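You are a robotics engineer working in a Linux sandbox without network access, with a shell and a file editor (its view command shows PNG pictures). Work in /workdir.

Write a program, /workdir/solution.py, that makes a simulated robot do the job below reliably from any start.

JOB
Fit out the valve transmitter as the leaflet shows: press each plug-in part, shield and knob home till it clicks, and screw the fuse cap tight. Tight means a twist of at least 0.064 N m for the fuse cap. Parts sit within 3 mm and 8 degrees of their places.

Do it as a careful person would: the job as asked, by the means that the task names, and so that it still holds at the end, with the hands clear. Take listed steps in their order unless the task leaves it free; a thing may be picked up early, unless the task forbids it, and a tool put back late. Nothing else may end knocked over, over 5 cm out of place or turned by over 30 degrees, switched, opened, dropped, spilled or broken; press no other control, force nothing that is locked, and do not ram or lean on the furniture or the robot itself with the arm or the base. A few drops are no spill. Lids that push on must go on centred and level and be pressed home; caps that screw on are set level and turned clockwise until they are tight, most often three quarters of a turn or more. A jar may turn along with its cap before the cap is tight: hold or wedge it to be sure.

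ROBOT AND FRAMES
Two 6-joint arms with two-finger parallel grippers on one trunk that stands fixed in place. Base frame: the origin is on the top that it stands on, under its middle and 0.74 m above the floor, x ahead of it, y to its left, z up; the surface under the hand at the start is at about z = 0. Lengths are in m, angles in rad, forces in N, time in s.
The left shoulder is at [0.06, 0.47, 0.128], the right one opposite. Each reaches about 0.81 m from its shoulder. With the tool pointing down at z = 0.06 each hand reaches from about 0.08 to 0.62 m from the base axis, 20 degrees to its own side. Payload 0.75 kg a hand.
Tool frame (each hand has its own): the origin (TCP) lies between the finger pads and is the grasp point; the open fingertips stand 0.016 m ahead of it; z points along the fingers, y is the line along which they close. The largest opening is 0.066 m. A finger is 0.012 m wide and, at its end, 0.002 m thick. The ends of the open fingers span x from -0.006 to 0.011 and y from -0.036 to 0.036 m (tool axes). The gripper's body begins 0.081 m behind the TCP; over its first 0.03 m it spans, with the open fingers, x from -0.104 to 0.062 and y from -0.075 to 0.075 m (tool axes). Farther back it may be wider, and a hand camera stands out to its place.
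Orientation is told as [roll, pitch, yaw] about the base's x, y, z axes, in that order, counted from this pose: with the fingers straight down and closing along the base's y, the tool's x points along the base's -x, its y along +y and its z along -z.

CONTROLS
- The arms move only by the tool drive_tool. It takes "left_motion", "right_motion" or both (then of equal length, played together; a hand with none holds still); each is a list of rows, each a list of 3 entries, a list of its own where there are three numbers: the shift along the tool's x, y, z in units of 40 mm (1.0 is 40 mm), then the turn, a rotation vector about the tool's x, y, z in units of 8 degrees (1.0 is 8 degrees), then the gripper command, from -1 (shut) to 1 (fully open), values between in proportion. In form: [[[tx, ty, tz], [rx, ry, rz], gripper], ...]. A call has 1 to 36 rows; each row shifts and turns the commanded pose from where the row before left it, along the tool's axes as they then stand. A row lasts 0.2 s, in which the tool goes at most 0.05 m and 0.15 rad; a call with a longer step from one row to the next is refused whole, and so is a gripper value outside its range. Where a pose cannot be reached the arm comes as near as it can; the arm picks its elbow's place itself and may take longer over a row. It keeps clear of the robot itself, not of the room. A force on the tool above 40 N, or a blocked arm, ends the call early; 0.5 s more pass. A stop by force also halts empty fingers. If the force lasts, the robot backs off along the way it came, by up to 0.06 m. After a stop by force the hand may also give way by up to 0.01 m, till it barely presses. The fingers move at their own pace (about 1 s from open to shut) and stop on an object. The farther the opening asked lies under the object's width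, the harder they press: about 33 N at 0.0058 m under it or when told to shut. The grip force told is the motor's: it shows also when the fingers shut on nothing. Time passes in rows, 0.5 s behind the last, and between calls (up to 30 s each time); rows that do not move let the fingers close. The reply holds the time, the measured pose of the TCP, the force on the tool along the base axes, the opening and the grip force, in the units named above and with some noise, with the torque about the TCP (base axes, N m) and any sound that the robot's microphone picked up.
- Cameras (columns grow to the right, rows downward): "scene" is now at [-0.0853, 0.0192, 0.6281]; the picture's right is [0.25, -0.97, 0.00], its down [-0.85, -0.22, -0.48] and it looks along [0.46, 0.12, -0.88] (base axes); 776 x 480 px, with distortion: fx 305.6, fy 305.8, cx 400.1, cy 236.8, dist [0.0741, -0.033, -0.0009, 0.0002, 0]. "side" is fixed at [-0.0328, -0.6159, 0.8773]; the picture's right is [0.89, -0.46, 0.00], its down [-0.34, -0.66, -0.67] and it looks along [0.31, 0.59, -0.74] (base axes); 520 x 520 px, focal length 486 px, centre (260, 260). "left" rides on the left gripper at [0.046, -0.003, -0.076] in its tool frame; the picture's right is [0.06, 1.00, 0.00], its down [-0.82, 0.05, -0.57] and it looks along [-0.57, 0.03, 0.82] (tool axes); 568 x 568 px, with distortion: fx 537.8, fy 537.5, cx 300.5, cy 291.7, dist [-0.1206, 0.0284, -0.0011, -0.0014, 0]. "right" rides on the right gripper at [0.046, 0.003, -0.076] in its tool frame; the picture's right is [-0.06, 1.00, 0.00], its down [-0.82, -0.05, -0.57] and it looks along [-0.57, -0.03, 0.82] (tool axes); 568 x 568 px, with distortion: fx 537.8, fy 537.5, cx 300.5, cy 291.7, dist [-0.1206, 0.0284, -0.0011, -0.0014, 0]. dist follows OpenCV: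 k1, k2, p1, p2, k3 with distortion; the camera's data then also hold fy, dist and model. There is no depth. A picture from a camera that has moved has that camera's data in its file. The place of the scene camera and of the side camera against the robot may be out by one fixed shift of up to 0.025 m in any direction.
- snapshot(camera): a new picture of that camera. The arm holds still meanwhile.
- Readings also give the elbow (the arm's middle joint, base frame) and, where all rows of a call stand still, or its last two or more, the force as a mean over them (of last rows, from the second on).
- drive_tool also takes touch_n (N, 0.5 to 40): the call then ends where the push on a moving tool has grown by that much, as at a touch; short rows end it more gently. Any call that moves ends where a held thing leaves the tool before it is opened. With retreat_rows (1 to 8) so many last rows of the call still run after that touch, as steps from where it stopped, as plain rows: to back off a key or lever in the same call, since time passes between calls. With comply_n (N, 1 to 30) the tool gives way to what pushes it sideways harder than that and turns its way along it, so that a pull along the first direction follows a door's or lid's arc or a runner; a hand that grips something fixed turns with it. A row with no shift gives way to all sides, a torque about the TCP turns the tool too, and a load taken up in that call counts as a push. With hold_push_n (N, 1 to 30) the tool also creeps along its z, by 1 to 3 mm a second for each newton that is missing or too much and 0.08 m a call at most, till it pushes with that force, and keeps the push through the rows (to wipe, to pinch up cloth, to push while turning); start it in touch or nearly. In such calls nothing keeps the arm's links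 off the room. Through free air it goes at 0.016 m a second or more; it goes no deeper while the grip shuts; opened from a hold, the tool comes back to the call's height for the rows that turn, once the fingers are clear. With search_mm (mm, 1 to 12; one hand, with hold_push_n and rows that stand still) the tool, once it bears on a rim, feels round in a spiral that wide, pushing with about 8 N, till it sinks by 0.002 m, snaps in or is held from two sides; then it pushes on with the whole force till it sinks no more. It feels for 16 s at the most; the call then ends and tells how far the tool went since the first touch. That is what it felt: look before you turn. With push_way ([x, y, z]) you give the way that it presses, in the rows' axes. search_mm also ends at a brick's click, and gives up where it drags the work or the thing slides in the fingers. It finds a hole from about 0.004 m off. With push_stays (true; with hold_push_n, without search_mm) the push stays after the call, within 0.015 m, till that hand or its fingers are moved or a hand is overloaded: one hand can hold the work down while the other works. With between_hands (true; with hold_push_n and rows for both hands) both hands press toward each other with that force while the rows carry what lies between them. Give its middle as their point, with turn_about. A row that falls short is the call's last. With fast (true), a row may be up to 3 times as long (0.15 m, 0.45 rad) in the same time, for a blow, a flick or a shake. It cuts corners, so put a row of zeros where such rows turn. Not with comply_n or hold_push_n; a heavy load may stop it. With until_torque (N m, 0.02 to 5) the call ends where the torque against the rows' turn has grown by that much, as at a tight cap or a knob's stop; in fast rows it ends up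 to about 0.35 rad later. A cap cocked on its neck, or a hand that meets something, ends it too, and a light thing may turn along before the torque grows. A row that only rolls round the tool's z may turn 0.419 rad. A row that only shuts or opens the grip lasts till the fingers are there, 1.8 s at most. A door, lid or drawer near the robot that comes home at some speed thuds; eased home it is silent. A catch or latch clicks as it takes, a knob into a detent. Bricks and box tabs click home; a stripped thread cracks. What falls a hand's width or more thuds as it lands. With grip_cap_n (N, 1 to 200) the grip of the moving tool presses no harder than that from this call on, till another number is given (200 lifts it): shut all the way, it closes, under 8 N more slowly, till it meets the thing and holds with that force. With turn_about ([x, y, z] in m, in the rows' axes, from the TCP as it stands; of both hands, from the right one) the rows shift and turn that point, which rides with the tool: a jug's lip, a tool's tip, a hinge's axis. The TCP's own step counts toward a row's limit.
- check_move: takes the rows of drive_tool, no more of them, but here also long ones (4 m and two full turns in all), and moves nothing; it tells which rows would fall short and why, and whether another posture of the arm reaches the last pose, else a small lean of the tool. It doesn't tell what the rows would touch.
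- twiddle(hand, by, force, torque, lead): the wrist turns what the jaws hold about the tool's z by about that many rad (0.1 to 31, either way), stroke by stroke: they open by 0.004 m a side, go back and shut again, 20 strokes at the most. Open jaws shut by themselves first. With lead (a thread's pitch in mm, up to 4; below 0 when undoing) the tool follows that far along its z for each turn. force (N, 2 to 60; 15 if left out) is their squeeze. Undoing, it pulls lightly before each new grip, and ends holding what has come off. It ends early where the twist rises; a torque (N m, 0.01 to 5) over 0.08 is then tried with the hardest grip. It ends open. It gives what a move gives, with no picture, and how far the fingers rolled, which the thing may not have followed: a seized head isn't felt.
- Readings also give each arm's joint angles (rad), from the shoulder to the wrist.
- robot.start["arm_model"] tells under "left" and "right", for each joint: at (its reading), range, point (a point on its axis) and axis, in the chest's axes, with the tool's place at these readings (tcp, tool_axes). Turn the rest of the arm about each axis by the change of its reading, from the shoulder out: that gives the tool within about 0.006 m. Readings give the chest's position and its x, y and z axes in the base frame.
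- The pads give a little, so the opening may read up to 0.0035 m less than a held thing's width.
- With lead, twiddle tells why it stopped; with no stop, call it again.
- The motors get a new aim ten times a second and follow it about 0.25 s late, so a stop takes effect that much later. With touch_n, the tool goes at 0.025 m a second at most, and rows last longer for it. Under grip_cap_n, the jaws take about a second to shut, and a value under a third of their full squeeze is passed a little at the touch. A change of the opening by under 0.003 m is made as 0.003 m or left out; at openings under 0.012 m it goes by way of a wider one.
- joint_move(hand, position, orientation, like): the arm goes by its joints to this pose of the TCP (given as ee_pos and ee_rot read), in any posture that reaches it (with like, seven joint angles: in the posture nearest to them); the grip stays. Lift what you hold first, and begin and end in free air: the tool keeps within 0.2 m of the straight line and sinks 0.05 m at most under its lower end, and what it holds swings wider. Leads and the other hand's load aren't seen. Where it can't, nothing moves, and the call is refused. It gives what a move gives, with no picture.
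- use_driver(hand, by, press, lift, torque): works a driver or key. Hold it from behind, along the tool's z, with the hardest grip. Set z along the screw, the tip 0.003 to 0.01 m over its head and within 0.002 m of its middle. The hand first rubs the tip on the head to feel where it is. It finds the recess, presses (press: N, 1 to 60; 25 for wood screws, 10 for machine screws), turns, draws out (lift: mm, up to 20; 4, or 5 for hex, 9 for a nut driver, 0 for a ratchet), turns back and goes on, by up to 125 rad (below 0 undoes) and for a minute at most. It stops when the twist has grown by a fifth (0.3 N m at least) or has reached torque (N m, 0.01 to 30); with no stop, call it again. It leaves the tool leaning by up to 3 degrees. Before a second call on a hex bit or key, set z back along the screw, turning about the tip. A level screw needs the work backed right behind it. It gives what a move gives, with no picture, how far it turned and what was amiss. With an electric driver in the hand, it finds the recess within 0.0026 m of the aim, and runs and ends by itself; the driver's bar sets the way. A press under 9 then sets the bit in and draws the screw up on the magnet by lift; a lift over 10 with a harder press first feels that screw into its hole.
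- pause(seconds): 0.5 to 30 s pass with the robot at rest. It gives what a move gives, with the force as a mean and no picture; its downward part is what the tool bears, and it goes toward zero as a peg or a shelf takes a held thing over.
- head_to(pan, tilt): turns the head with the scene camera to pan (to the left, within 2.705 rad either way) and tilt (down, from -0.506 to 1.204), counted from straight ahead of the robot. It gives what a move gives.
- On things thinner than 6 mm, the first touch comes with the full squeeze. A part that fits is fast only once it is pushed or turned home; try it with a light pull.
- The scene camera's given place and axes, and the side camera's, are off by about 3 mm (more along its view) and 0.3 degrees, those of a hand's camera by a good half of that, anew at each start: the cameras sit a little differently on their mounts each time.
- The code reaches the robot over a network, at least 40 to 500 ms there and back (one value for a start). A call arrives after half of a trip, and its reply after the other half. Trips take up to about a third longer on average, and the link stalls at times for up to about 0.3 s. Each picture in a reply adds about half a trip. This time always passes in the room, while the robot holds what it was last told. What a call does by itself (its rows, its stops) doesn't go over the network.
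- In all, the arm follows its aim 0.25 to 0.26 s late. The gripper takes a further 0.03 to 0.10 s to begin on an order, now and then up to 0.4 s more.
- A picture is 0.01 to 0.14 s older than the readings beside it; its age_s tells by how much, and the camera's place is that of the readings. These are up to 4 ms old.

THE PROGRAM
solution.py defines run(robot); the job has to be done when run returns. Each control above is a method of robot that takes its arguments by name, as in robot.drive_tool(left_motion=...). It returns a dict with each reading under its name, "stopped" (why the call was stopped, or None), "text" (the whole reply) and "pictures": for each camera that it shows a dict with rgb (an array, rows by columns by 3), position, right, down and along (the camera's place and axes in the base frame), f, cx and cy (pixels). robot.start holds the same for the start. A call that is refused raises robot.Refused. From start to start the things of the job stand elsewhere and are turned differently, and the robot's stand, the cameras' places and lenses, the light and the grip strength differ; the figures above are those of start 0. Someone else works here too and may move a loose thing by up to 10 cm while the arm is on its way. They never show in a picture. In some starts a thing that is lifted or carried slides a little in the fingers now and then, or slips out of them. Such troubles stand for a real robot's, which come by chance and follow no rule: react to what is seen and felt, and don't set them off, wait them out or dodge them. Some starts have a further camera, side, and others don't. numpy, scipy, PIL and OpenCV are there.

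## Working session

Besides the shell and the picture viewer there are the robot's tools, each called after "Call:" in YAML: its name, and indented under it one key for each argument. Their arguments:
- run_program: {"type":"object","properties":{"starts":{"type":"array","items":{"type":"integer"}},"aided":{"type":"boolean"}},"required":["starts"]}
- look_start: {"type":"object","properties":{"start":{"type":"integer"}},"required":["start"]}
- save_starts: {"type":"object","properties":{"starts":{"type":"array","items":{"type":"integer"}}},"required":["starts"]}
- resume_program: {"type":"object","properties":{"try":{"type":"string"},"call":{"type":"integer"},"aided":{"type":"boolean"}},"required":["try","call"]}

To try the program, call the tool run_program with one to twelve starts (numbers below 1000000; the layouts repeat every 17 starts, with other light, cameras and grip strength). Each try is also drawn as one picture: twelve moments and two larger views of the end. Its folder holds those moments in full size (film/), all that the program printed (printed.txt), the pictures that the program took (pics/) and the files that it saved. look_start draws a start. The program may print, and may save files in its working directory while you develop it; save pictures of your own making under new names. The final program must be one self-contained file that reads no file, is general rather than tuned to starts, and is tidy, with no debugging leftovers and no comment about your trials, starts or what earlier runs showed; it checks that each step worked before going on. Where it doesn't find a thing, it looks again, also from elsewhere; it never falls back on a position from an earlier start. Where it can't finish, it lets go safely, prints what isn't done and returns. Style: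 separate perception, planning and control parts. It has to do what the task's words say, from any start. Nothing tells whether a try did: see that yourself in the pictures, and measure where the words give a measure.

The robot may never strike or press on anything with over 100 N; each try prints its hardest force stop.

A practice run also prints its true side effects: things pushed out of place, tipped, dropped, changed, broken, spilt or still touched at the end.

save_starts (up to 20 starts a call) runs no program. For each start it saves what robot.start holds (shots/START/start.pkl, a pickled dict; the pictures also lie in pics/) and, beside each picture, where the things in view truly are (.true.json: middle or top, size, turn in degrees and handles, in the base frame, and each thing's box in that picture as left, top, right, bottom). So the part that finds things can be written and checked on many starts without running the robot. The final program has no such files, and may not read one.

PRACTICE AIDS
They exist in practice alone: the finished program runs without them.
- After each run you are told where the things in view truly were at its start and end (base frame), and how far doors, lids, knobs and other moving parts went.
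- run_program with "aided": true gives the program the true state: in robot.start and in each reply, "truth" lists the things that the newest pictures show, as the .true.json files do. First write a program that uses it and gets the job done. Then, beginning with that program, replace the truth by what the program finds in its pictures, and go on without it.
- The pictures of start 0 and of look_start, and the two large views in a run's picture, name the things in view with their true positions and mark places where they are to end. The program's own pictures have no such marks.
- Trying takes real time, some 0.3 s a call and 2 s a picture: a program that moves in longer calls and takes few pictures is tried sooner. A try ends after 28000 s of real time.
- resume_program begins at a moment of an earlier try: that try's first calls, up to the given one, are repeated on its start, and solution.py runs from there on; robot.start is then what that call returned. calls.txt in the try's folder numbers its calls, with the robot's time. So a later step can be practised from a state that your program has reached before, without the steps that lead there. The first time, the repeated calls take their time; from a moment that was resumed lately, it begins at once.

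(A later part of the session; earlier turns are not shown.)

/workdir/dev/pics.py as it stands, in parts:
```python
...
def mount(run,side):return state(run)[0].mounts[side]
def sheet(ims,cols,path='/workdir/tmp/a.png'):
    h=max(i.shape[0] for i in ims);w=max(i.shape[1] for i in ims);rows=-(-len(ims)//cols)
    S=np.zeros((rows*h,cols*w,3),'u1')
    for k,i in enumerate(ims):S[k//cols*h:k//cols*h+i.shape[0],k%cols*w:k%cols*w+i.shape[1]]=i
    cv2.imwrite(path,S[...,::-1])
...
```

```bash
cd /workdir
cat src/a_geometry.py | sed -n 1,97p; cat src/n_views.py; cat src/k_bench.py
```

```text
"""Fits out the valve transmitter with both arms.

Parts of the program: geometry, descriptions of the robot and of the things,
perception, planning, control, and the job that ties them together.
Lengths are in metres and angles in radians, except in tables marked as mm.
"""
import functools
import itertools
import re
from collections import Counter
from dataclasses import dataclass, field, replace

import cv2
import numpy as np
from scipy.optimize import least_squares
from scipy.spatial.transform import Rotation

MM = 0.001
DEG = np.pi / 180
X, Y, Z = range(3)
UP = np.array([0.0, 0.0, 1.0])


# ======================================================================
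# Geometry: poses are 4 x 4 matrices, and may be stacked
# ======================================================================

def shift(x=0.0, y=0.0, z=0.0):
    x, y, z = np.broadcast_arrays(x, y, z)
    pose = np.tile(np.eye(4), x.shape + (1, 1))
    pose[..., 0, 3], pose[..., 1, 3], pose[..., 2, 3] = x, y, z
    return pose


def spin(axis, angle):
    angle = np.asarray(angle, float)
    i, j = (axis + 1) % 3, (axis + 2) % 3
    pose = np.tile(np.eye(4), angle.shape + (1, 1))
    pose[..., i, i] = pose[..., j, j] = np.cos(angle)
    pose[..., j, i] = np.sin(angle)
    pose[..., i, j] = -np.sin(angle)
    return pose


def make_pose(axes, place):
    pose = np.eye(4)
    pose[:3, :3], pose[:3, 3] = axes, place
    return pose


def inverse(pose):
    result = np.zeros_like(pose)
    result[..., :3, :3] = np.swapaxes(pose[..., :3, :3], -1, -2)
    result[..., :3, 3:] = -result[..., :3, :3] @ pose[..., :3, 3:]
    result[..., 3, 3] = 1
    return result


def move_points(pose, points):
    """Points (n, 3) carried by a pose, or by each pose of a stack."""
    return points @ np.swapaxes(pose[..., :3, :3], -1, -2) + pose[..., None, :3, 3]


def from_vector(vector):
    """The pose for a shift and a rotation vector, six numbers in all."""
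    return make_pose(cv2.Rodrigues(np.array(vector[3:], float))[0], vector[:3])


def to_vector(pose):
    return np.r_[pose[:3, 3], Rotation.from_matrix(pose[:3, :3]).as_rotvec()]


def is_near(pose, other, distance, angle):
    change = to_vector(inverse(pose) @ other)
    return np.linalg.norm(change[:3]) < distance and np.linalg.norm(change[3:]) < angle


def unit(vector):
    return vector / (np.linalg.norm(vector, axis=-1, keepdims=True) + 1e-12)


def angle_between(a, b):
    return np.arctan2(np.linalg.norm(np.cross(a, b)), np.dot(a, b))


def aligned(pose, axis, direction, about=None):
    """The pose turned the shortest way until one of its axes lies along a direction."""
    about = pose[:3, 3] if about is None else about
    turn = unit(np.cross(pose[:3, axis], direction)) * angle_between(pose[:3, axis], direction)
    return shift(*about) @ from_vector(np.r_[0, 0, 0, turn]) @ shift(*-about) @ pose


def blend(start, end, share):
    """The pose a share of the straight way from start to end."""
    return start @ from_vector(share * to_vector(inverse(start) @ end))




# ======================================================================
# Planning: where to look from
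# ======================================================================

def camera_ring(target, distances, tilts, bearings=12, rolls=12):
    """Camera poses that look at a target from above and from all round."""
    grid = np.meshgrid(distances, np.array(tilts) * DEG, np.arange(bearings) * 2 * np.pi / bearings,
                       np.arange(rolls) * 2 * np.pi / rolls)
    distance, tilt, bearing, roll = (column.ravel() for column in grid)
    cameras = shift(*target) @ spin(Z, bearing) @ spin(Y, tilt) @ shift(z=distance) @ spin(X, np.pi) @ spin(Z, roll)
    return cameras[(tilt > 0) | (bearing == 0)]


def reachable_views(space, mount, cameras):
    """Those cameras that the arm can safely take up, and its postures for them."""
    q = space.kinematics.joints(cameras @ inverse(mount))
    usable = space.joint_room(q) > 0.04
    usable[usable] = space.clearance(q[usable], FULL_OPENING) > 0.015
    return cameras[usable], q[usable]


def nearest_first(start, postures):
    """The postures in an order that makes for a short tour."""
    left, tour = list(postures), []
    while left:
        start = left.pop(int(np.argmin([joint_distance(start, q) for q in left])))
        tour.append(start)
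    return tour


def calibration_views(space, mount, chassis, count, taken):
    """Views of the chassis in postures that differ as much as may be."""
    rings = [camera_ring((chassis @ (0, y, 0, 1))[:3], (0.2, 0.26), (15, 35, 50)) for y in (-0.04, 0.04)]
    postures = reachable_views(space, mount, np.concatenate(rings))[1]
    chosen = list(taken)
    for _ in range(min(count, len(postures))):
        unlike = np.linalg.norm((postures[:, None] - chosen) * (2, 1, 1, 1, 1, 0.7), axis=2).min(1)
        chosen.append(postures[unlike.argmax()])
    return chosen[len(taken):]


def in_sight(picture, cameras, points, screens):
    """For each camera pose, which points it would show well; the picture lends its lens and finger mask."""
    seen = move_points(inverse(cameras), points)
    pixels = picture.pixels(seen)
    shows = seen[..., Z] > 0.05
    for step in ((0, 0), (-22, 0), (22, 0), (0, 22), (0, -22)):
        shows &= picture.shows(pixels + step)
    eyes = cameras[:, :3, 3]
    shows &= unit(eyes[:, None] - points)[..., Z] > np.cos(42 * DEG)
    for row, eye in zip(shows, eyes):
        row[row] = ~screened(points[row], eye, screens, 6 * MM)
    return shows


def covering_views(views, sights, wanted, least_gain):
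    """Picks views, (camera, item) pairs, until each point is in sight as often as wanted, as far as that goes."""
    wanted, sights, chosen = wanted.copy(), sights.copy(), []
    eyes = np.array([camera[:3, 3] for camera, _ in views])
    while len(views):
        gain = sights @ np.maximum(wanted, 0) ** 2
        best = gain.argmax()
        if gain[best] < least_gain:
            break
        chosen.append(views[best][1])
        wanted -= sights[best]
        sights[np.linalg.norm(eyes - eyes[best], axis=1) < 0.07] &= ~sights[best]
    return chosen


def close_view(spaces, mounts, point, direction, screens, postures):
    """The side and posture for a close look at a point, as nearly as may be from a direction; None if there is none."""
    cameras = camera_ring(point, (0.13, 0.18), (10, 25, 40, 55), 16)
    facing = unit(cameras[:, :3, 3] - point) @ direction
    cameras = cameras[facing > 0.3]
    eyes = np.unique(cameras[:, :3, 3].round(6), axis=0)
    hidden = np.array([eye for eye in eyes if screened(point[None], eye, screens, 0.004)[0]]).reshape(-1, 3)
    cameras = cameras[np.linalg.norm(cameras[:, None, :3, 3] - hidden, axis=2).min(1, initial=1) > 0.001]
    options = []
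    for space in spaces:
        for camera, q in zip(*reachable_views(space, mounts[space.side], cameras)):
            ray = camera[:3, 3] - point
            merit = unit(ray) @ direction - 2 * np.linalg.norm(ray) - 0.03 * joint_distance(q, postures[space.side])
            options.append((merit, space.side, q))
    return max(options, key=lambda option: option[0])[1:] if options else None


def view_before_grasp(space, mount, tool, rise, point, least_opening):
    """A posture near a grasp from which the hand's camera sees a point, and the opening to have there; or None."""
    steps = [(rise, 0), (rise, 0.03), (0.02, 0.04), (0.02, 0.07), (0.005, 0.06), (rise + 0.03, 0.05)]
    tools = np.array([shift(z=up) @ tool @ shift(z=-back) for up, back in steps])
    seen = unit(move_points(inverse(tools @ mount), point[None])[:, 0])
    q = space.kinematics.joints(tools)
    for least_facing, opening in itertools.product(np.cos([17 * DEG, 25 * DEG]), (FULL_OPENING, least_opening)):
        usable = (seen[:, Z] > least_facing) & (space.joint_room(q) > 0.02) & (space.clearance(q, opening) > 0.006)
        if usable.any():
            return q[usable.argmax()], opening
    return None


# ======================================================================
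# Perception: what is known of the bench
# ======================================================================

UNKNOWN_HEIGHT = 0.045
# Until the chassis and the leaflet are found, the arms stay out of everywhere that they may be.
UNKNOWN_SOLIDS = [Solid.box(shift(), (0.17, 0.48), (-0.22, 0.25), (0, 0.115)),
                  Solid.box(shift(), (0.46, 0.9), (-0.32, 0.35), (0, 0.14)),
                  Solid.box(shift(), (0.52, 0.9), (-0.32, 0.35), (0, 0.29)),
                  Solid.box(shift(), (-1, 1), (0.585, 0.9), (0, 1)), Solid.box(shift(), (0.68, 1), (-1, 1), (0, 1))]


class Bench:
    def __init__(self):
        self.calibration = None
        self.leaflet = None
        self.surveyed = False
        self.parts = []
        self.last_seen = []     # near where parts have gone missing
        self.phantoms = []      # parts that a close look did not bear out
        self.table_colours = dict.fromkeys(SIDES, np.zeros(3))

    @property
    def chassis(self):
        return self.calibration.chassis

    def fixtures(self):
        if self.leaflet is None:
            return list(UNKNOWN_SOLIDS)
        return chassis_solids(self.chassis) + [leaflet_solid(self.leaflet)]

    def loose_parts(self):
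        return [part for part in self.parts if part.posture != "fitted"]

    def solids(self, without=()):
        """Everything that is in an arm's way."""
        return self.fixtures() + [solid for part in self.parts if part not in without for solid in part.solids()]

    def screens(self):
        return [(BULK_OUTLINE, self.chassis), (LEAFLET_OUTLINE, self.leaflet)]

    def screens_round(self, part):
        """All that may hide a part."""
        others = [(other.kind.outline, other.pose) for other in self.parts if other is not part]
        return self.screens() + [(CHASSIS_OUTLINE, self.chassis)] + others

    def lose(self, part, near):
        self.parts.remove(part)
        self.last_seen.append(near)

    def lacking(self):
        """How many parts of each kind have yet to be found."""
        return Counter(PART_COUNTS) - Counter(part.kind.name for part in self.parts)

    def is_open(self, points, margin=0.0):
        """Which points, just over the table, are clear of its fixtures."""
        on_table = (points - self.chassis[:3, 3]) @ self.chassis[:3, :2] / MM
        free = ((on_table > TABLE[0]) & (on_table < TABLE[1])).all(-1)
        in_leaflet = (points - self.leaflet[:3, 3]) @ self.leaflet[:3, :2] / MM
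        free &= (in_leaflet[..., X] < -5) | (np.abs(in_leaflet[..., Y]) > LEAFLET_SIZE[1] / 2 + 10)
        bulk = [box_solid(self.chassis, corners) for corners in [FOOTPRINT] + RACKS]
        for solid in bulk + STAND_SOLIDS:
            free &= solid.distance(points) > margin
        return free

    def open_table(self, spacing, margin=0.0):
        """A grid of points just over the table, where there are no fixtures."""
        x, y = np.meshgrid(*[np.arange(low * MM, high * MM, spacing) for low, high in zip(*TABLE)])
        points = move_points(self.chassis, np.c_[x.ravel(), y.ravel(), np.full(x.size, 0.01 - DECK_HEIGHT)])
        return points[self.is_open(points, margin) & (points[:, X] > -0.02)]

    def note_table_colour(self, picture):
        points = self.open_table(0.012, 0.004) * (1, 1, 0)
        pixels = picture.project(points)
        shows = picture.shows(pixels) & ((points - picture.pose[:3, 3]) @ picture.pose[:3, Z] > 0.03)
        shows[shows] = ~screened(points[shows], picture.pose[:3, 3], self.screens(), 0.003)
        if shows.sum() > 25:
            colours = colour_features(sample_image(picture.rgb, pixels[None, shows])[0])
            self.table_colours[picture.side] = np.median(colours, 0)
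        picture.table = self.table_colours[picture.side]
```

```bash
cd /workdir && grep -n "" runs/035_start21/out.txt | sed -n '/STEP 10/,/STEP 11/p' | grep -v "settle\|travel\|track" | cut -c1-170 | head -150
```

```text
570:STEP 10 shield #562 clicks 0
571:MOVE #562 t=1246.0 shield lying [ 367.4 -303.7   15.2] right tau -55 [-6.   0.  59.4] -> fitted [292.5  -0.   50. ] cost 13.991 47.0 39.0 cpu 217
574:   before grasp 0.673 0.992 [-1.3  5.5  1.8 81.7 13.3  0.2]
575:   TRUE pre #566 [-0.4  0.3  0.2] (90, -140.0) 90.468
578:   shut 29.8 31.0 [-0.2 -0.  -0. ] [ 0.2  0.2 -0.2]
579:   in hand 0.606 [-0.4  0.  -0.6 -0.2 -0.1  0. ]
580:   in hand 0.608 [-0.   0.  -0.2 -0.3 -3.3  0. ]
581:   TRUE ref #574 [-0.1  0.3  0.1] (90, -63.0) 90.281
582:   slide 0.0 [0. 0.] 0.374 0.374 0.374 down [-0.6  0.8]
583:   in hand 0.661 [-0.3  0.1  0.   0.9  0.5  0. ]
584:   TRUE held #576 [ 0.7  0.1 -0.8] (90, -62.0) 90.299
586:   slide 0.0 [0. 0.] 0.246 0.246 0.258 down [0.8 0.6]
587:   in hand 0.65 [-0.3 -0.   0.  -0.3  0.9 -0. ]
588:   TRUE held #578 [ 0.  -0.4 -1.2] (179, -82.0) 0.039
589:   chassis [ 0.2 -0.3] 0.838 56
594:   OUTCOME blocked [292.5  -0.   50. ]
596:   slide 0.0 [0. 0.] 0.286 0.286 0.309 down [0.8 0.6]
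597:   in hand 0.678 [-1.3 -0.1  0.  -1.1 19.3  0. ]
598:   TRUE held #586 [-0.2 -0.3 -0.4] (178, -81.0) 1.377
599:   chassis [ 0.5 -0.3] 0.874 58
603:   OUTCOME blocked [292.5  -0.   50. ]
605:   slide -1.5 [-0.5  1. ] 0.39 0.342 0.39 down [0.8 0.6]
606:   in hand 0.701 [-1.  -0.1 -0.  -2.2 11.9  0. ]
607:   TRUE held #593 [-0.3 -0.3 -0.7] (179, -80.0) 2.365
608:   chassis [ 0.2 -0.3] 0.876 54
613:   OUTCOME blocked [292.5  -0.   50. ]
615:   slide 0.0 [-1.  0.] 0.43 0.306 0.43 down [0.8 0.5]
616:   in hand 0.688 [-1.  -0.2 -0.1 -2.4  1.8 -0. ]
617:   TRUE held #601 [-0.3 -1.3 -1.5] (177, -79.0) 0.562
618:   chassis [ 0.3 -0.2] 0.864 46
620:   OUTCOME blocked [292.5  -0.   50. ]
622:   slide 0.0 [0. 0.] 0.459 0.459 0.459 down [0.9 0.5]
623:   in hand 0.69 [-0.4 -0.1 -0.1 -1.4  0.4  0. ]
624:   TRUE held #607 [-0.5 -0.3 -1.2] (178, -79.0) 0.27
625:   chassis [ 0.4 -0.2] 0.841 34
629:   HEARD pop
631:   OUTCOME blocked [292.5  -0.   50. ]
632:   HEARD snap
634:   slide 0.0 [-0.5 -1. ] 0.431 0.314 0.431 down [0.9 0.5]
635:   in hand 0.625 [-0.8 -0.  -0.1 -0.5  6.8 -0. ]
636:   TRUE held #615 [-0.7  0.1 -1.7] (175, -77.0) 0.528
637:   chassis [ 0.3 -0.2] 0.844 37
639:   OUTCOME blocked [292.5  -0.   50. ]
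641:   slide 0.0 [0. 0.] 0.327 0.327 0.407 down [-0.5  0.9]
642:   in hand 0.637 [-1.3 -0.1  0.3 -1.1 12.5 -0. ]
643:   TRUE held #621 [-1.1  0.2 -0.9] (83, -92.0) 91.251
644:   let go
645:TROUBLE the shield does not go in
648:   way round shield -0.563 1.211 1.209
649:   examine shield 1.209 2
650:MOVE #632 t=1378.2 shield lying [ 264.2 -517.4   16. ] right tau 120 [ 6.   0.  29.6] -> lying [ 387.9 -490.4   15.5] cost 21.931 47.0 47.0 cpu 247
653:   before grasp 0.752 1.078 [-0.1  0.1  0.1  1.  -0.2 -0. ]
654:   TRUE pre #634 [-0.2 -0.6  0.1] (90, -120.0) 89.951
659:   shut 29.5 31.0 [-0.7  0.2  0.6] [-0.7  0.2  0.6]
660:   in hand 0.701 [ 0.5  0.   0.  -0.9 -0.2 -0. ]
661:   in hand 0.701 [ 0.5  0.   0.  -0.9 -0.2 -0. ]
662:   TRUE ref #644 [-0.1 -0.5 -0.3] (90, -120.0) 89.959
663:   slide 0.0 [0. 0.] 0.608 0.608 0.608 down [-0.5  0.9]
664:   in hand 0.709 [ 0.1 -0.   0.  -0.9 -0.3  0. ]
665:   TRUE held #646 [ 0.5 -0.4 -0.9] (90, -120.0) 89.985
667:   slide 0.0 [0. 0.] 0.398 0.398 0.399 down [-0.5  0.9]
668:   in hand 0.61 [ 0.2  0.   0.   0.4 -1.1 -0. ]
669:   TRUE held #648 [-0.1  0.3 -0.7] (90, 1.0) 89.887
670:   let go
671:MOVE #655 t=1438.1 shield lying [ 385.7 -519.9   15.5] right tau 40 [ 6.   0.  59.4] -> fitted [292.5  -0.   50. ] cost 12.131 47.0 47.0 cpu 252
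674:   before grasp 0.751 1.108 [ 1.1 -1.  -0.8 -0.5  0.1  0. ]
675:   TRUE pre #658 [ 0.3 -0.9 -0.6] (90, 0.0) 89.994
680:   shut 29.3 31.0 [-0.9  0.5 -1.5] [-0.8  0.4 -1.6]
681:   in hand 0.729 [-1.5  0.1  0.3 -0.3 24.1 -0. ]
682:   in hand 0.728 [-1.6  0.1  0.4 -0.4 24.8 -0. ]
683:   TRUE ref #668 [ 0.3 -0.5 -0.7] (90, -1.0) 88.557
684:   slide 0.0 [0. 0.] 0.63 0.63 0.63 down [0.8 0.6]
685:   in hand 0.792 [-0.1  0.2 -0.1  2.2  2.9  0. ]
686:   TRUE held #670 [ 0.3 -0.4 -0.3] (90, 1.0) 87.862
688:   slide 0.0 [0. 0.] 0.521 0.521 0.521 down [-0.6  0.8]
689:   in hand 0.74 [ 0.1  0.1  0.4  2.3 -1.2  0. ]
690:   TRUE held #673 [-0.7 -0.4 -1.3] (2, -120.0) 0.353
691:   chassis [0.1 0.1] 0.781 204
699:   hover [-0.4 -0.1 17.7  1.9 -4.   2.3]
700:   sink 0 [-0.3  1.4 11.6  3.7 -0.  -0.1] [1.3 1.3 0.2]
701:   sink 0 [-0.3  0.4  2.5  2.8  1.8  3.6] [-0.4  1.8 -1.1]
702:   sink 0 [-0.6  0.9  2.1  4.2  4.8  2.1] [2.3 2.6 8.7]
703:   sink 3 [-1.   0.8  2.   2.3  8.5 -0.9] [ 1.7  2.1 11.1]
704:   sink 6 [-0.9  0.9  1.9  5.6  6.6 -3.3] [ 0.5  0.  13.4]
705:   sink 9 [-0.8  0.8  1.8  3.9  8.7 -0.2] [ 1.4  1.9 15. ]
706:   sink 12 [-0.6  0.6  1.7  3.2  8.6  0.4] [ 1.4  2.  16.2]
707:   HEARD snap
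708:   sink 15 [-0.5  0.3  0.6  3.4  6.7  2.3] [ 1.6  5.6 18.9]
709:   OUTCOME home [292.5  -0.   50. ]
710:   let go
711:STEP 11 relay #692 clicks 0
```

```bash
cd /workdir && grep -h -B2 "examine shield" runs/03[45]_start*/out.txt | grep "way round" | cut -c1-100; grep -n "def right_way_round" -B32 -A32 src/i_detect.py; ls runs/035_start21/o0*examine* runs/035_start22/o0*examine*
```

```text
   way round shield 0.391 1.142 1.143
   way round shield 0.405 1.247 1.248
   way round shield 0.488 1.198 1.198
   way round shield 0.525 1.285 1.284
   way round shield 0.392 1.166 1.161
   way round shield 0.445 0.937 0.926
   way round shield 0.53 1.259 1.258
   way round shield 0.36 1.174 1.175
   way round shield 0.544 1.174 1.168
   way round shield 0.547 1.298 1.296
   way round shield 0.239 1.146 1.151
   way round shield 0.056 0.658 0.576
   way round shield -0.563 1.211 1.209
   way round shield -0.542 1.293 1.299
   way round shield 0.505 1.311 1.307
   way round shield -0.056 0.634 0.715
   way round shield -0.373 1.161 1.166
   way round shield 0.047 1.17 1.17
   way round shield 0.07 1.16 1.163
251-
252-    def leave_out(self, part):
253-        points = np.stack([self.x, self.y, np.full_like(self.x, part.middle[Z])], -1)
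254-        self.is_open &= part.solids()[0].distance(points) > 0.003
255-
256-
257-def marks_evidence(pictures, kind, pose, screens):
258-    """The summed evidence for a part's one-ended details, and the number of points that it rests on."""
259-    prior = pose_prior(kind, pose, pose, [0.001] * 3 + [0.01] * 3)
260-    seen = fit_views(pictures, kind.outline, pose, prior, (1.2, 0.8), screens)[1]
261-    evidence = np.concatenate([edge_evidence(p, kind.marks, view, screens)[0] for p, view in zip(pictures, seen)])
262-    return evidence.sum(), len(evidence)
263-
264-
265-def way_round_merit(part, pictures, screens):
266-    """A part's score, raised by the one-ended details that are seen and lowered by those that should be but are not."""
267-    near = best_pictures(pictures, part.middle, screens, 5)
268-    if part.kind.marks is None or not near:
269-        return part.score / 2
270-    total, count = marks_evidence(near, part.kind, part.pose, screens)
271-    return part.score / 2 + (total - 0.14 * count) / (count + 10)
272-
273-
274-def turned_round(part):
275-    """The part end for end, about the middle of its body and, if it lies, about that of its whole length."""
276-    kind, upright = part.kind, abs(part.pose[Z, Z]) > 0.7
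277-    posture = {"standing": "upside down", "upside down": "standing"}.get(part.posture, part.posture)
278-    turn = spin(X if upright else int(np.abs(part.pose[Z, :2]).argmax()), np.pi)
279-    return [Part(kind, part.pose @ shift(z=length * MM) @ turn, posture)
280-            for length in {kind.height, kind.height - kind.pins * (not upright)}]
281-
282-
283:def right_way_round(part, pictures, screens):
284-    """Of a part and the same part turned end for end, the one that matches better, and by how much."""
285-    given = appraise(Part(part.kind, part.pose, part.posture), pictures, screens)
286-    turned = max((appraise(other, pictures, screens) for other in turned_round(part)), key=lambda other: other.score)
287-    lead = way_round_merit(given, pictures, screens) - way_round_merit(turned, pictures, screens)
288-    trace("   way round", part.kind.name, lead, given.score, turned.score)
289-    return given if lead > 0 else turned, lead
290-
291-
292-def find_parts(view, pictures, bench, any_posture):
293-    """Looks for the parts that are lacking on the bench, the biggest first."""
294-    found, known, lacking, screens = [], bench.parts, bench.lacking(), bench.screens()
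295-    for part in known:
296-        view.leave_out(part)
297-    for kind in sorted((KINDS[name] for name in lacking), key=lambda k: -k.bulk):
298-        postures = postures_of(kind) if any_posture else postures_of(kind)[:1]
299-        candidates = [appraise(candidate, pictures, screens) for posture in postures
300-                      for candidate in view.candidates(kind, posture, lacking[kind.name] + (6 if kind.bulk < 1500 else 2))]
301-        chosen, phantoms = [], [phantom for phantom in bench.phantoms if phantom.kind is kind]
302-        for part in sorted(candidates, key=lambda candidate: -candidate.score):
303-            clashes = any(part.overlaps(other) for other in known + found + chosen)
304-            clashes |= any(np.linalg.norm(part.middle - phantom.middle) < 0.005 for phantom in phantoms)
305-            if part.score > LEAST_SCORE and not clashes and len(chosen) < lacking[kind.name]:
306-                if part.posture != "standing" or kind.lies:
307-                    part, lead = right_way_round(part, pictures, screens)
308-                    part.certainty = min(abs(lead), 0.9) * (kind.name != "shield")
309-                chosen.append(part)
310-                view.leave_out(part)
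311-        found += chosen
312-    return found
runs/035_start21/o0254_examine.jpg
runs/035_start21/o0256_examine.jpg
runs/035_start21/o0258_examine.jpg
runs/035_start21/o0404_examine.jpg
runs/035_start21/o0406_examine.jpg
runs/035_start21/o0419_examine.jpg
runs/035_start21/o0421_examine.jpg
runs/035_start21/o0457_examine.jpg
runs/035_start21/o0459_examine.jpg
runs/035_start21/o0462_examine.jpg
runs/035_start21/o0464_examine.jpg
runs/035_start21/o0466_examine.jpg
runs/035_start21/o0468_examine.jpg
runs/035_start21/o0630_examine.jpg
runs/035_start21/o0632_examine.jpg
runs/035_start21/o0922_examine.jpg
runs/035_start21/o0924_examine.jpg
runs/035_start21/o0974_examine.jpg
runs/035_start21/o0976_examine.jpg
runs/035_start21/o0978_examine.jpg
runs/035_start22/o0113_examine.jpg
runs/035_start22/o0115_examine.jpg
runs/035_start22/o0263_examine.jpg
runs/035_start22/o0265_examine.jpg
runs/035_start22/o0273_examine.jpg
runs/035_start22/o0275_examine.jpg
runs/035_start22/o0277_examine.jpg
runs/035_start22/o0279_examine.jpg
runs/035_start22/o0281_examine.jpg
runs/035_start22/o0289_examine.jpg
runs/035_start22/o0291_examine.jpg
runs/035_start22/o0293_examine.jpg
runs/035_start22/o0295_examine.jpg
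runs/035_start22/o0297_examine.jpg
runs/035_start22/o0299_examine.jpg
runs/035_start22/o0301_examine.jpg
runs/035_start22/o0303_examine.jpg
runs/035_start22/o0305_examine.jpg
runs/035_start22/o0307_examine.jpg
runs/035_start22/o0309_examine.jpg
runs/035_start22/o0311_examine.jpg
runs/035_start22/o0313_examine.jpg
runs/035_start22/o0315_examine.jpg
runs/035_start22/o0317_examine.jpg
runs/035_start22/o0442_examine.jpg
runs/035_start22/o0444_examine.jpg
runs/035_start22/o0446_examine.jpg
runs/035_start22/o0448_examine.jpg
runs/035_start22/o0450_examine.jpg
runs/035_start22/o0453_examine.jpg
runs/035_start22/o0582_examine.jpg
runs/035_start22/o0585_examine.jpg
runs/035_start22/o0899_examine.jpg
runs/035_start22/o0901_examine.jpg
```

```bash
cd /workdir/dev && cat v.py; cat > m.py <<'E'
import sys,cv2,numpy as np
cols,sc=int(sys.argv[1]),float(sys.argv[2]);ims=[]
for f in sys.argv[3:]:
    im=cv2.resize(cv2.imread(f),None,fx=sc,fy=sc,interpolation=cv2.INTER_AREA);cv2.putText(im,f.split('start')[-1],(4,14),0,.45,(0,255,255),1);ims.append(im)
h=max(i.shape[0] for i in ims);w=max(i.shape[1] for i in ims);ims=[np.pad(i,((0,h-i.shape[0]),(0,w-i.shape[1]),(0,0))) for i in ims]
ims+=[np.zeros_like(ims[0])]*(-len(ims)%cols);cv2.imwrite('/workdir/tmp/a.png',np.vstack([np.hstack(ims[i:i+cols]) for i in range(0,len(ims),cols)]))
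E
python m.py 4 0.62 ../runs/035_start21/o046[68]_examine.jpg ../runs/035_start22/o045[03]_examine.jpg $(ls ../runs/035_start27/o04[567]*_examine.jpg | tail -4)
```

```text
import sys,glob,cv2
from mont import *
# v.py RUN COLS SCALE pattern|number ...
r=sys.argv[1];d=sorted(glob.glob('/workdir/runs/%s*'%r.replace('/','_start')))[0]
F=[f for p in sys.argv[4:] for f in sorted(glob.glob(d+'/o%04d_*.jpg'%int(p)) if p.isdigit() else glob.glob(d+'/'+p+'.png')+glob.glob(d+'/'+p+'.jpg'))]
mont([cv2.imread(f)[...,::-1] for f in F],int(sys.argv[2]),scale=float(sys.argv[3]),labels=[f.split('/')[-1][:-4] for f in F])
```

View /workdir/tmp/a.png

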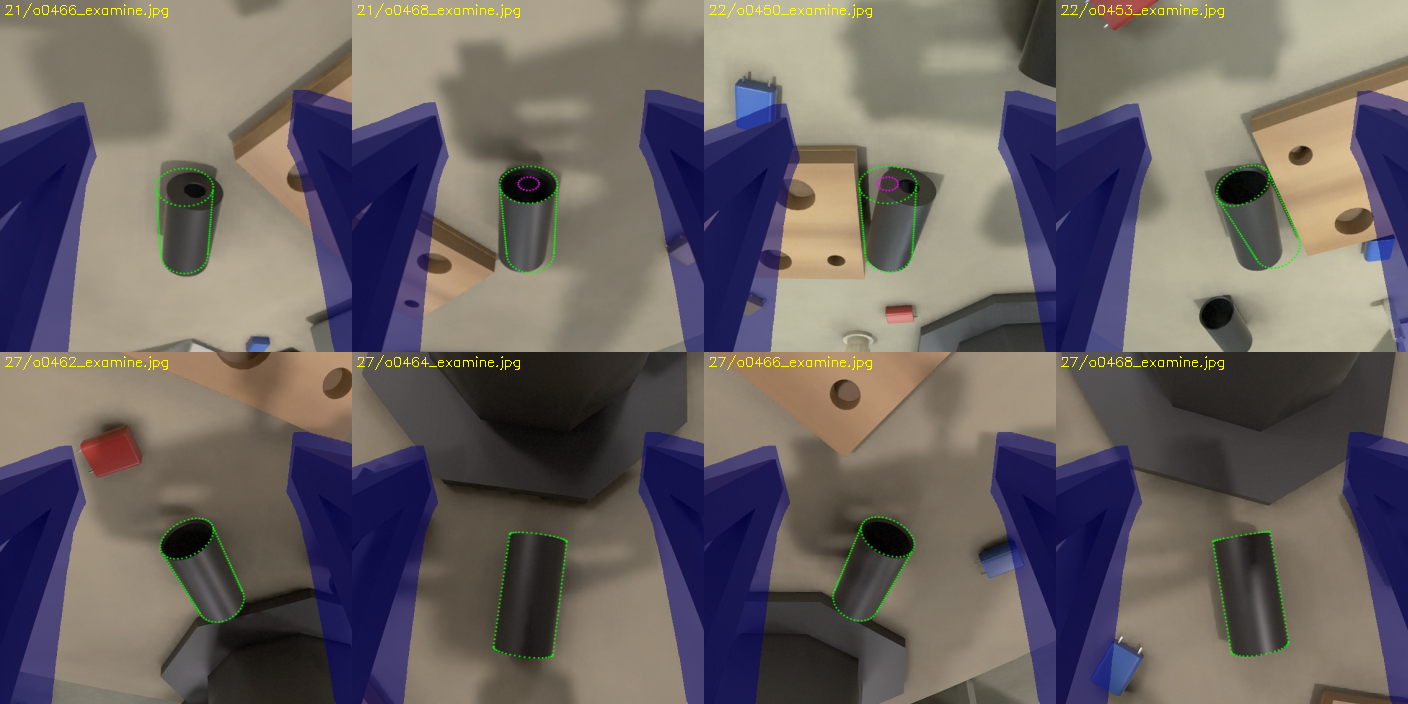

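```bash
cd /workdir && sed -n 1,250p src/i_detect.py
```

```text
# ======================================================================
# Perception: measuring a part
# ======================================================================

VIEW_SLACK = np.array([0.0004] * 3 + [0.002] * 3)
LEAST_EVIDENCE = 0.3
# How well the kinds with faint edges match as a rule.
USUAL_MATCH = {"coil": 0.56, "output valve": 0.54, "cooler": 0.56, "small valve": 0.44, "fuse": 0.45}


def pose_prior(kind, pose, frame, spread):
    """What is known of a part's pose, in its own frame, if it may be off by a spread in another frame."""
    carry = adjoint(inverse(frame) @ pose)
    return carry.T @ np.diag(np.asarray(spread, float) ** -2) @ carry + np.diag([0] * 5 + [1e8 * kind.is_round])


def resting_prior(part, reach=0.004, turn=0.1):
    return pose_prior(part.kind, part.pose, shift(*part.middle), (reach, reach, 0.0008, 0.008, 0.008, turn))


def fit_views(pictures, outline, guess, prior, widths, screens=(), slack=VIEW_SLACK):
    """Fits one pose to several pictures, each of which may be a little off; gives it and how each picture sees it."""
    own_prior = np.diag(slack ** -2)
    pose, errors = guess, np.zeros((len(pictures), 6))

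    def as_seen():
        return [p.pose @ from_vector(error) @ inverse(p.pose) @ pose for p, error in zip(pictures, errors)]

    for width in widths:
        views = []
        for index, (picture, seen) in enumerate(zip(pictures, as_seen())):
            match = EdgeMatch(picture, outline, seen, width * picture.sharpness(seen), screens)
            if match.count >= 8:
                views.append((index, match, adjoint(inverse(seen) @ picture.pose)))
        drift, change, steps = to_vector(inverse(guess) @ pose), np.zeros(6), np.zeros_like(errors)
        for _ in range(3):
            matrix, vector, solvers = prior.copy(), -prior @ drift, []
            for index, match, carry in views:
                information, pull, _ = match.equations(change + carry @ steps[index])
                own = np.linalg.inv(carry.T @ information @ carry + own_prior)
                own_pull, link = carry.T @ pull - own_prior @ errors[index], information @ carry
                matrix += information - link @ own @ link.T
                vector += pull - link @ own @ own_pull
                solvers.append((index, own, own_pull, link))
            change = np.linalg.solve(matrix, vector)
            for index, own, own_pull, link in solvers:
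                steps[index] = own @ (own_pull - link.T @ change)
        pose, errors = pose @ from_vector(change), errors + steps
    return pose, as_seen()


def edge_evidence(picture, outline, pose, screens=()):
    """For each edge point in sight, how clearly the picture has a like edge there, from 0 to 1; and its direction."""
    _, pixels, tangents = edge_samples(picture, outline, pose, screens)
    if not len(pixels):
        return np.zeros(0), np.zeros(0, int)
    normals = np.c_[-tangents[:, 1], tangents[:, 0]]
    grid = np.stack(np.meshgrid(np.arange(-2, 3), (-1.5, 0, 1.5)), -1).reshape(-1, 2)
    patches = sample_image(picture.tones, pixels[:, None] + grid[:, :1] * normals[:, None] + grid[:, 1:] * tangents[:, None])
    patches = patches.reshape(-1, 3, 5, 3)
    across = np.linalg.norm((patches[:, :, 2:] - patches[:, :, :-2]).mean(1), axis=2).max(1) / 2
    along = np.linalg.norm((patches[:, 2, 1:4] - patches[:, 0, 1:4]).mean(1), axis=1) / 3
    edge = np.maximum(across - 2 * along - 0.4, 0)
    return edge / (edge + 2.5), direction_bins(tangents)


def mean_evidence(picture, outline, pose, screens=()):
    return np.r_[edge_evidence(picture, outline, pose, screens)[0], np.zeros(15)].mean()


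def colour_features(rgb):
    red, green, blue = np.moveaxis(np.log(rgb.astype(np.float32) + 4), -1, 0)
    return np.stack([red - green, blue - green, (red + green + blue) / 3], -1)


def colour_match(features, colour):
    return np.exp(-0.25 * (((features - np.float32(colour[0])) / np.float32(colour[1])) ** 2).sum(-1))


def seen_colours(picture, kind, pose, screens):
    """The colour, against the table's, of each coloured stretch of a part; nan where it is out of sight."""
    eye = (inverse(pose) @ picture.pose[:, 3])[:3]
    colours = np.full((len(kind.colours), 3), np.nan)
    for row, (bottom, top, _) in zip(colours, kind.colours):
        grid = np.meshgrid(*[np.linspace(-0.45, 0.45, 3) * half for half in kind.half], np.linspace(bottom, top, 4))
        points = np.stack(grid, -1).reshape(-1, 3) * MM
        if abs(pose[Z, Z]) < 0.7:
            points[:, :2] += 0.6 * unit(eye[:2]) * kind.half * MM
        world = move_points(pose, points)
        pixels = picture.project(world)
        shows = picture.shows(pixels) & ~screened(world, picture.pose[:3, 3], screens)
        if shows.mean() > 0.6:
            row[:] = np.median(colour_features(sample_image(picture.rgb, pixels[None, shows])[0]), 0) - picture.table
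    return colours


def best_pictures(pictures, point, screens, count):
    """The pictures that show a point best."""
    showing = [p for p in pictures if p.shows(p.project(point), 25) and (inverse(p.pose) @ np.r_[point, 1])[Z] > 0.03
               and not screened(point[None], p.pose[:3, 3], screens)[0]]
    return sorted(showing, key=lambda p: np.linalg.norm(p.pose[:3, 3] - point))[:count]


def outline_match(kind, pictures, poses, screens):
    """How well a part's edges are borne out, with those of every direction in every picture having their say."""
    found = [edge_evidence(picture, kind.outline, pose, screens) for picture, pose in zip(pictures, poses)]
    groups = [evidence[ways // 2 == way] for evidence, ways in found for way in range(4) if (ways // 2 == way).sum() >= 3]
    if not groups:
        return 0.0
    counts = np.array([len(group) for group in groups])
    level = np.exp(np.average(np.log([group.mean() + 0.03 for group in groups]), weights=np.sqrt(counts)))
    return level * counts.sum() / (counts.sum() + 30)


def likeness(kind, pictures, poses, screens):
    """How well a part matches the pictures, each with its own pose of the part; about 1 for a part in plain view."""
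    colours = [seen_colours(picture, kind, pose, screens) for picture, pose in zip(pictures, poses)]
    matches = []
    for index, (_, _, colour) in enumerate(kind.colours):
        found = [row[index] for row in colours if not np.isnan(row[index, 0])]
        matches.append(colour_match(np.median(found, 0), colour) if found else 0.4)
    return float(outline_match(kind, pictures, poses, screens) * np.mean(matches) ** 0.5 / USUAL_MATCH.get(kind.name, 0.62))


def appraise(part, pictures, screens, widths=(2.5, 1.6, 1)):
    """Refines the pose of a part on the table, and scores how well it matches."""
    pictures = best_pictures(pictures, part.middle, screens, 5)
    part.pose, seen = fit_views(pictures, part.kind.outline, part.pose, resting_prior(part), widths, screens)
    part.score = likeness(part.kind, pictures, seen, screens)
    return part


def slid_guesses(picture, outline, pose, plane, screens, reach=0.012, count=3):
    """The likeliest poses of a thing that may have slid in the x-y plane of a frame, and turned in it."""
    maps = edge_maps(picture, 3)
    steps = np.arange(-reach, reach + 1e-6, 0.001)
    slides = np.stack(np.meshgrid(steps, steps), -1).reshape(-1, 2) @ plane[:3, :2].T
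    guesses = []
    for turn in np.arange(-32, 33, 4) * DEG:
        guess = plane @ spin(Z, turn) @ inverse(plane) @ pose
        points, _, tangents = edge_samples(picture, outline, guess, screens)
        pixels = picture.project(move_points(guess, points) + slides[:, None])
        cells = (np.clip(pixels, 0, picture.size - 3) / 3).astype(int)
        found = np.where(picture.shows(pixels), maps[direction_bins(tangents), cells[..., 1], cells[..., 0]], 0.15)
        scores = found.sum(1) / (len(points) + 20)
        guesses.append((scores.max(), shift(*slides[scores.argmax()]) @ guess))
    return [guess for _, guess in sorted(guesses, key=lambda pair: -pair[0])[:count]]


def track(picture, kind, pose, plane, screens, spread):
    """Measures a part near where it is expected, unless it has clearly slid; gives its pose and edge evidence."""
    results = []
    for index, guess in enumerate([pose] + slid_guesses(picture, kind.outline, pose, plane, screens)):
        prior = pose_prior(kind, guess, plane, spread)
        widths = (2, 1.4, 1) if index else (4, 3, 2, 1.4, 1)
        seen = fit_views([picture], kind.outline, guess, prior, widths, screens)[1][0]
        evidence = mean_evidence(picture, kind.outline, seen, screens)
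        results.append((evidence - 0.06 * bool(index), seen, evidence))
    trace("   track", np.array([r[2] for r in results]) * 100, [to_vector(inverse(plane) @ r[1] @ inverse(pose) @ plane)[[0, 1, 5]] * (1e3, 1e3, 57) for r in results])
    return max(results, key=lambda result: result[0])[1:]


# ======================================================================
# Perception: finding parts on the table
# ======================================================================

CELL = 0.0015
LEAST_SCORE, SURE_SCORE = 0.45, 0.72
LEVELS = np.array([0, 5, 10, 15, 20, 30, 38]) * MM


class TopView:
    """Edges and colours of many pictures, laid together on level planes over a patch of the table."""

    def __init__(self, pictures, low, high, screens, is_open):
        self.low = np.array(low)
        self.x, self.y = np.meshgrid(*[np.arange(a, b, CELL) for a, b in zip(low, high)])
        self.is_open = is_open(np.stack([self.x, self.y, np.full_like(self.x, 0.005)], -1))
        edges = np.zeros((len(LEVELS), 8) + self.x.shape, np.float32)
        colours = np.zeros((len(LEVELS),) + self.x.shape + (3,), np.float32)
        weights = np.full((len(LEVELS),) + self.x.shape, 1e-3, np.float32)
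        for picture in pictures:
            for level, height in enumerate(LEVELS):
                window, pixels, weight = self.coverage(picture, height, screens)
                if window is not None:
                    edges[level][(slice(None),) + window] += weight * oriented_edges(sample_image(picture.tones, pixels))
                    features = colour_features(sample_image(picture.rgb, pixels)) - picture.table
                    colours[level][window] += weight[..., None] * features
                    weights[level][window] += weight
        self.edges = edges / (weights[:, None] + 0.25)
        self.colours = colours / weights[..., None]

    def coverage(self, picture, height, screens):
        """The cells that a picture shows at a height: their window, their pixels and how well they are seen."""
        coarse = np.stack(np.broadcast_arrays(self.x[::4, ::4], self.y[::4, ::4], height), -1)
        eye = picture.pose[:3, 3]
        steep = unit(eye - coarse)[..., Z]
        shows = picture.shows(picture.project(coarse)) & (steep > 0.6) & ((coarse - eye) @ picture.pose[:3, Z] > 0.03)
        shows[shows] = ~screened(coarse[shows], eye, screens)
        if not shows.any():
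            return None, None, None
        rows, columns = np.nonzero(shows)
        window = np.s_[4 * rows.min():4 * rows.max() + 1, 4 * columns.min():4 * columns.max() + 1]
        pixels = picture.project(np.stack(np.broadcast_arrays(self.x[window], self.y[window], height), -1))
        weight = np.kron(shows * steep ** 4, np.ones((4, 4)))[window] * picture.shows(pixels)
        return window, pixels, cv2.erode(weight.astype(np.float32), np.ones((3, 3)))

    def summed(self, maps, offsets):
        """For each cell, the mean of what the maps hold at the offsets from it."""
        total = np.zeros(self.x.shape, np.float32)
        rows, columns = total.shape
        for image, (dx, dy) in zip(maps, np.round(offsets / CELL).astype(int)):
            total[max(-dy, 0):rows - max(dy, 0), max(-dx, 0):columns - max(dx, 0)] += \
                image[max(dy, 0):rows + min(dy, 0), max(dx, 0):columns + min(dx, 0)]
        return total / len(offsets)

    def scores(self, kind, pose, tints):
        """How much each cell looks like the middle of a part in this pose."""
        points, directions = kind.outline.seen_from((inverse(pose) @ (0, 0, 5, 1))[:3])
        points, directions = move_points(pose, points), directions @ pose[:3, :3].T
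        kept = np.flatnonzero(np.abs(directions[:, Z]) < 0.8)
        kept = kept[::max(len(kept) // 45, 1)]
        levels, ways = np.abs(points[kept, Z:] - LEVELS).argmin(1), direction_bins(directions[kept, :2])
        edge = self.summed([self.edges[level, way] for level, way in zip(levels, ways)], points[kept, :2])
        spots = [(tint, (pose @ (0, 0, z * MM, 1))[:2]) for tint, (bottom, top, _) in zip(tints, kind.colours)
                 for z in np.linspace(bottom, top, 3)]
        tint = self.summed([image for image, _ in spots], np.array([offset for _, offset in spots]))
        return edge * np.sqrt(tint + 0.05)

    def candidates(self, kind, posture, count):
        """The likeliest places of a kind of part in a posture."""
        rest = resting_pose(kind, posture)
        upright = abs(rest[Z, Z]) > 0.7
        level = np.abs((kind.height if upright else 2 * rest[Z, 3] / MM - 2) * MM - LEVELS).argmin()
        tints = [cv2.blur(colour_match(self.colours[level], colour), (3, 3)) for _, _, colour in kind.colours]
        turns = [0.0] if upright and kind.is_round else np.arange(0, 360, 6 if kind.height > 55 else 10) * DEG
        best, best_turn = np.zeros(self.x.shape, np.float32), np.zeros(self.x.shape)
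        for turn in turns:
            scores = self.scores(kind, spin(Z, turn) @ rest, tints) * self.is_open
            best_turn[scores > best] = turn
            best = np.maximum(best, scores)
        found = []
        for _ in range(count):
            cell = np.unravel_index(best.argmax(), best.shape)
            pose = shift(self.x[cell], self.y[cell]) @ spin(Z, best_turn[cell]) @ rest
            found.append(Part(kind, pose, posture, float(best[cell])))
            best[np.hypot(self.x - self.x[cell], self.y - self.y[cell]) < 0.012] = 0
        return found
```

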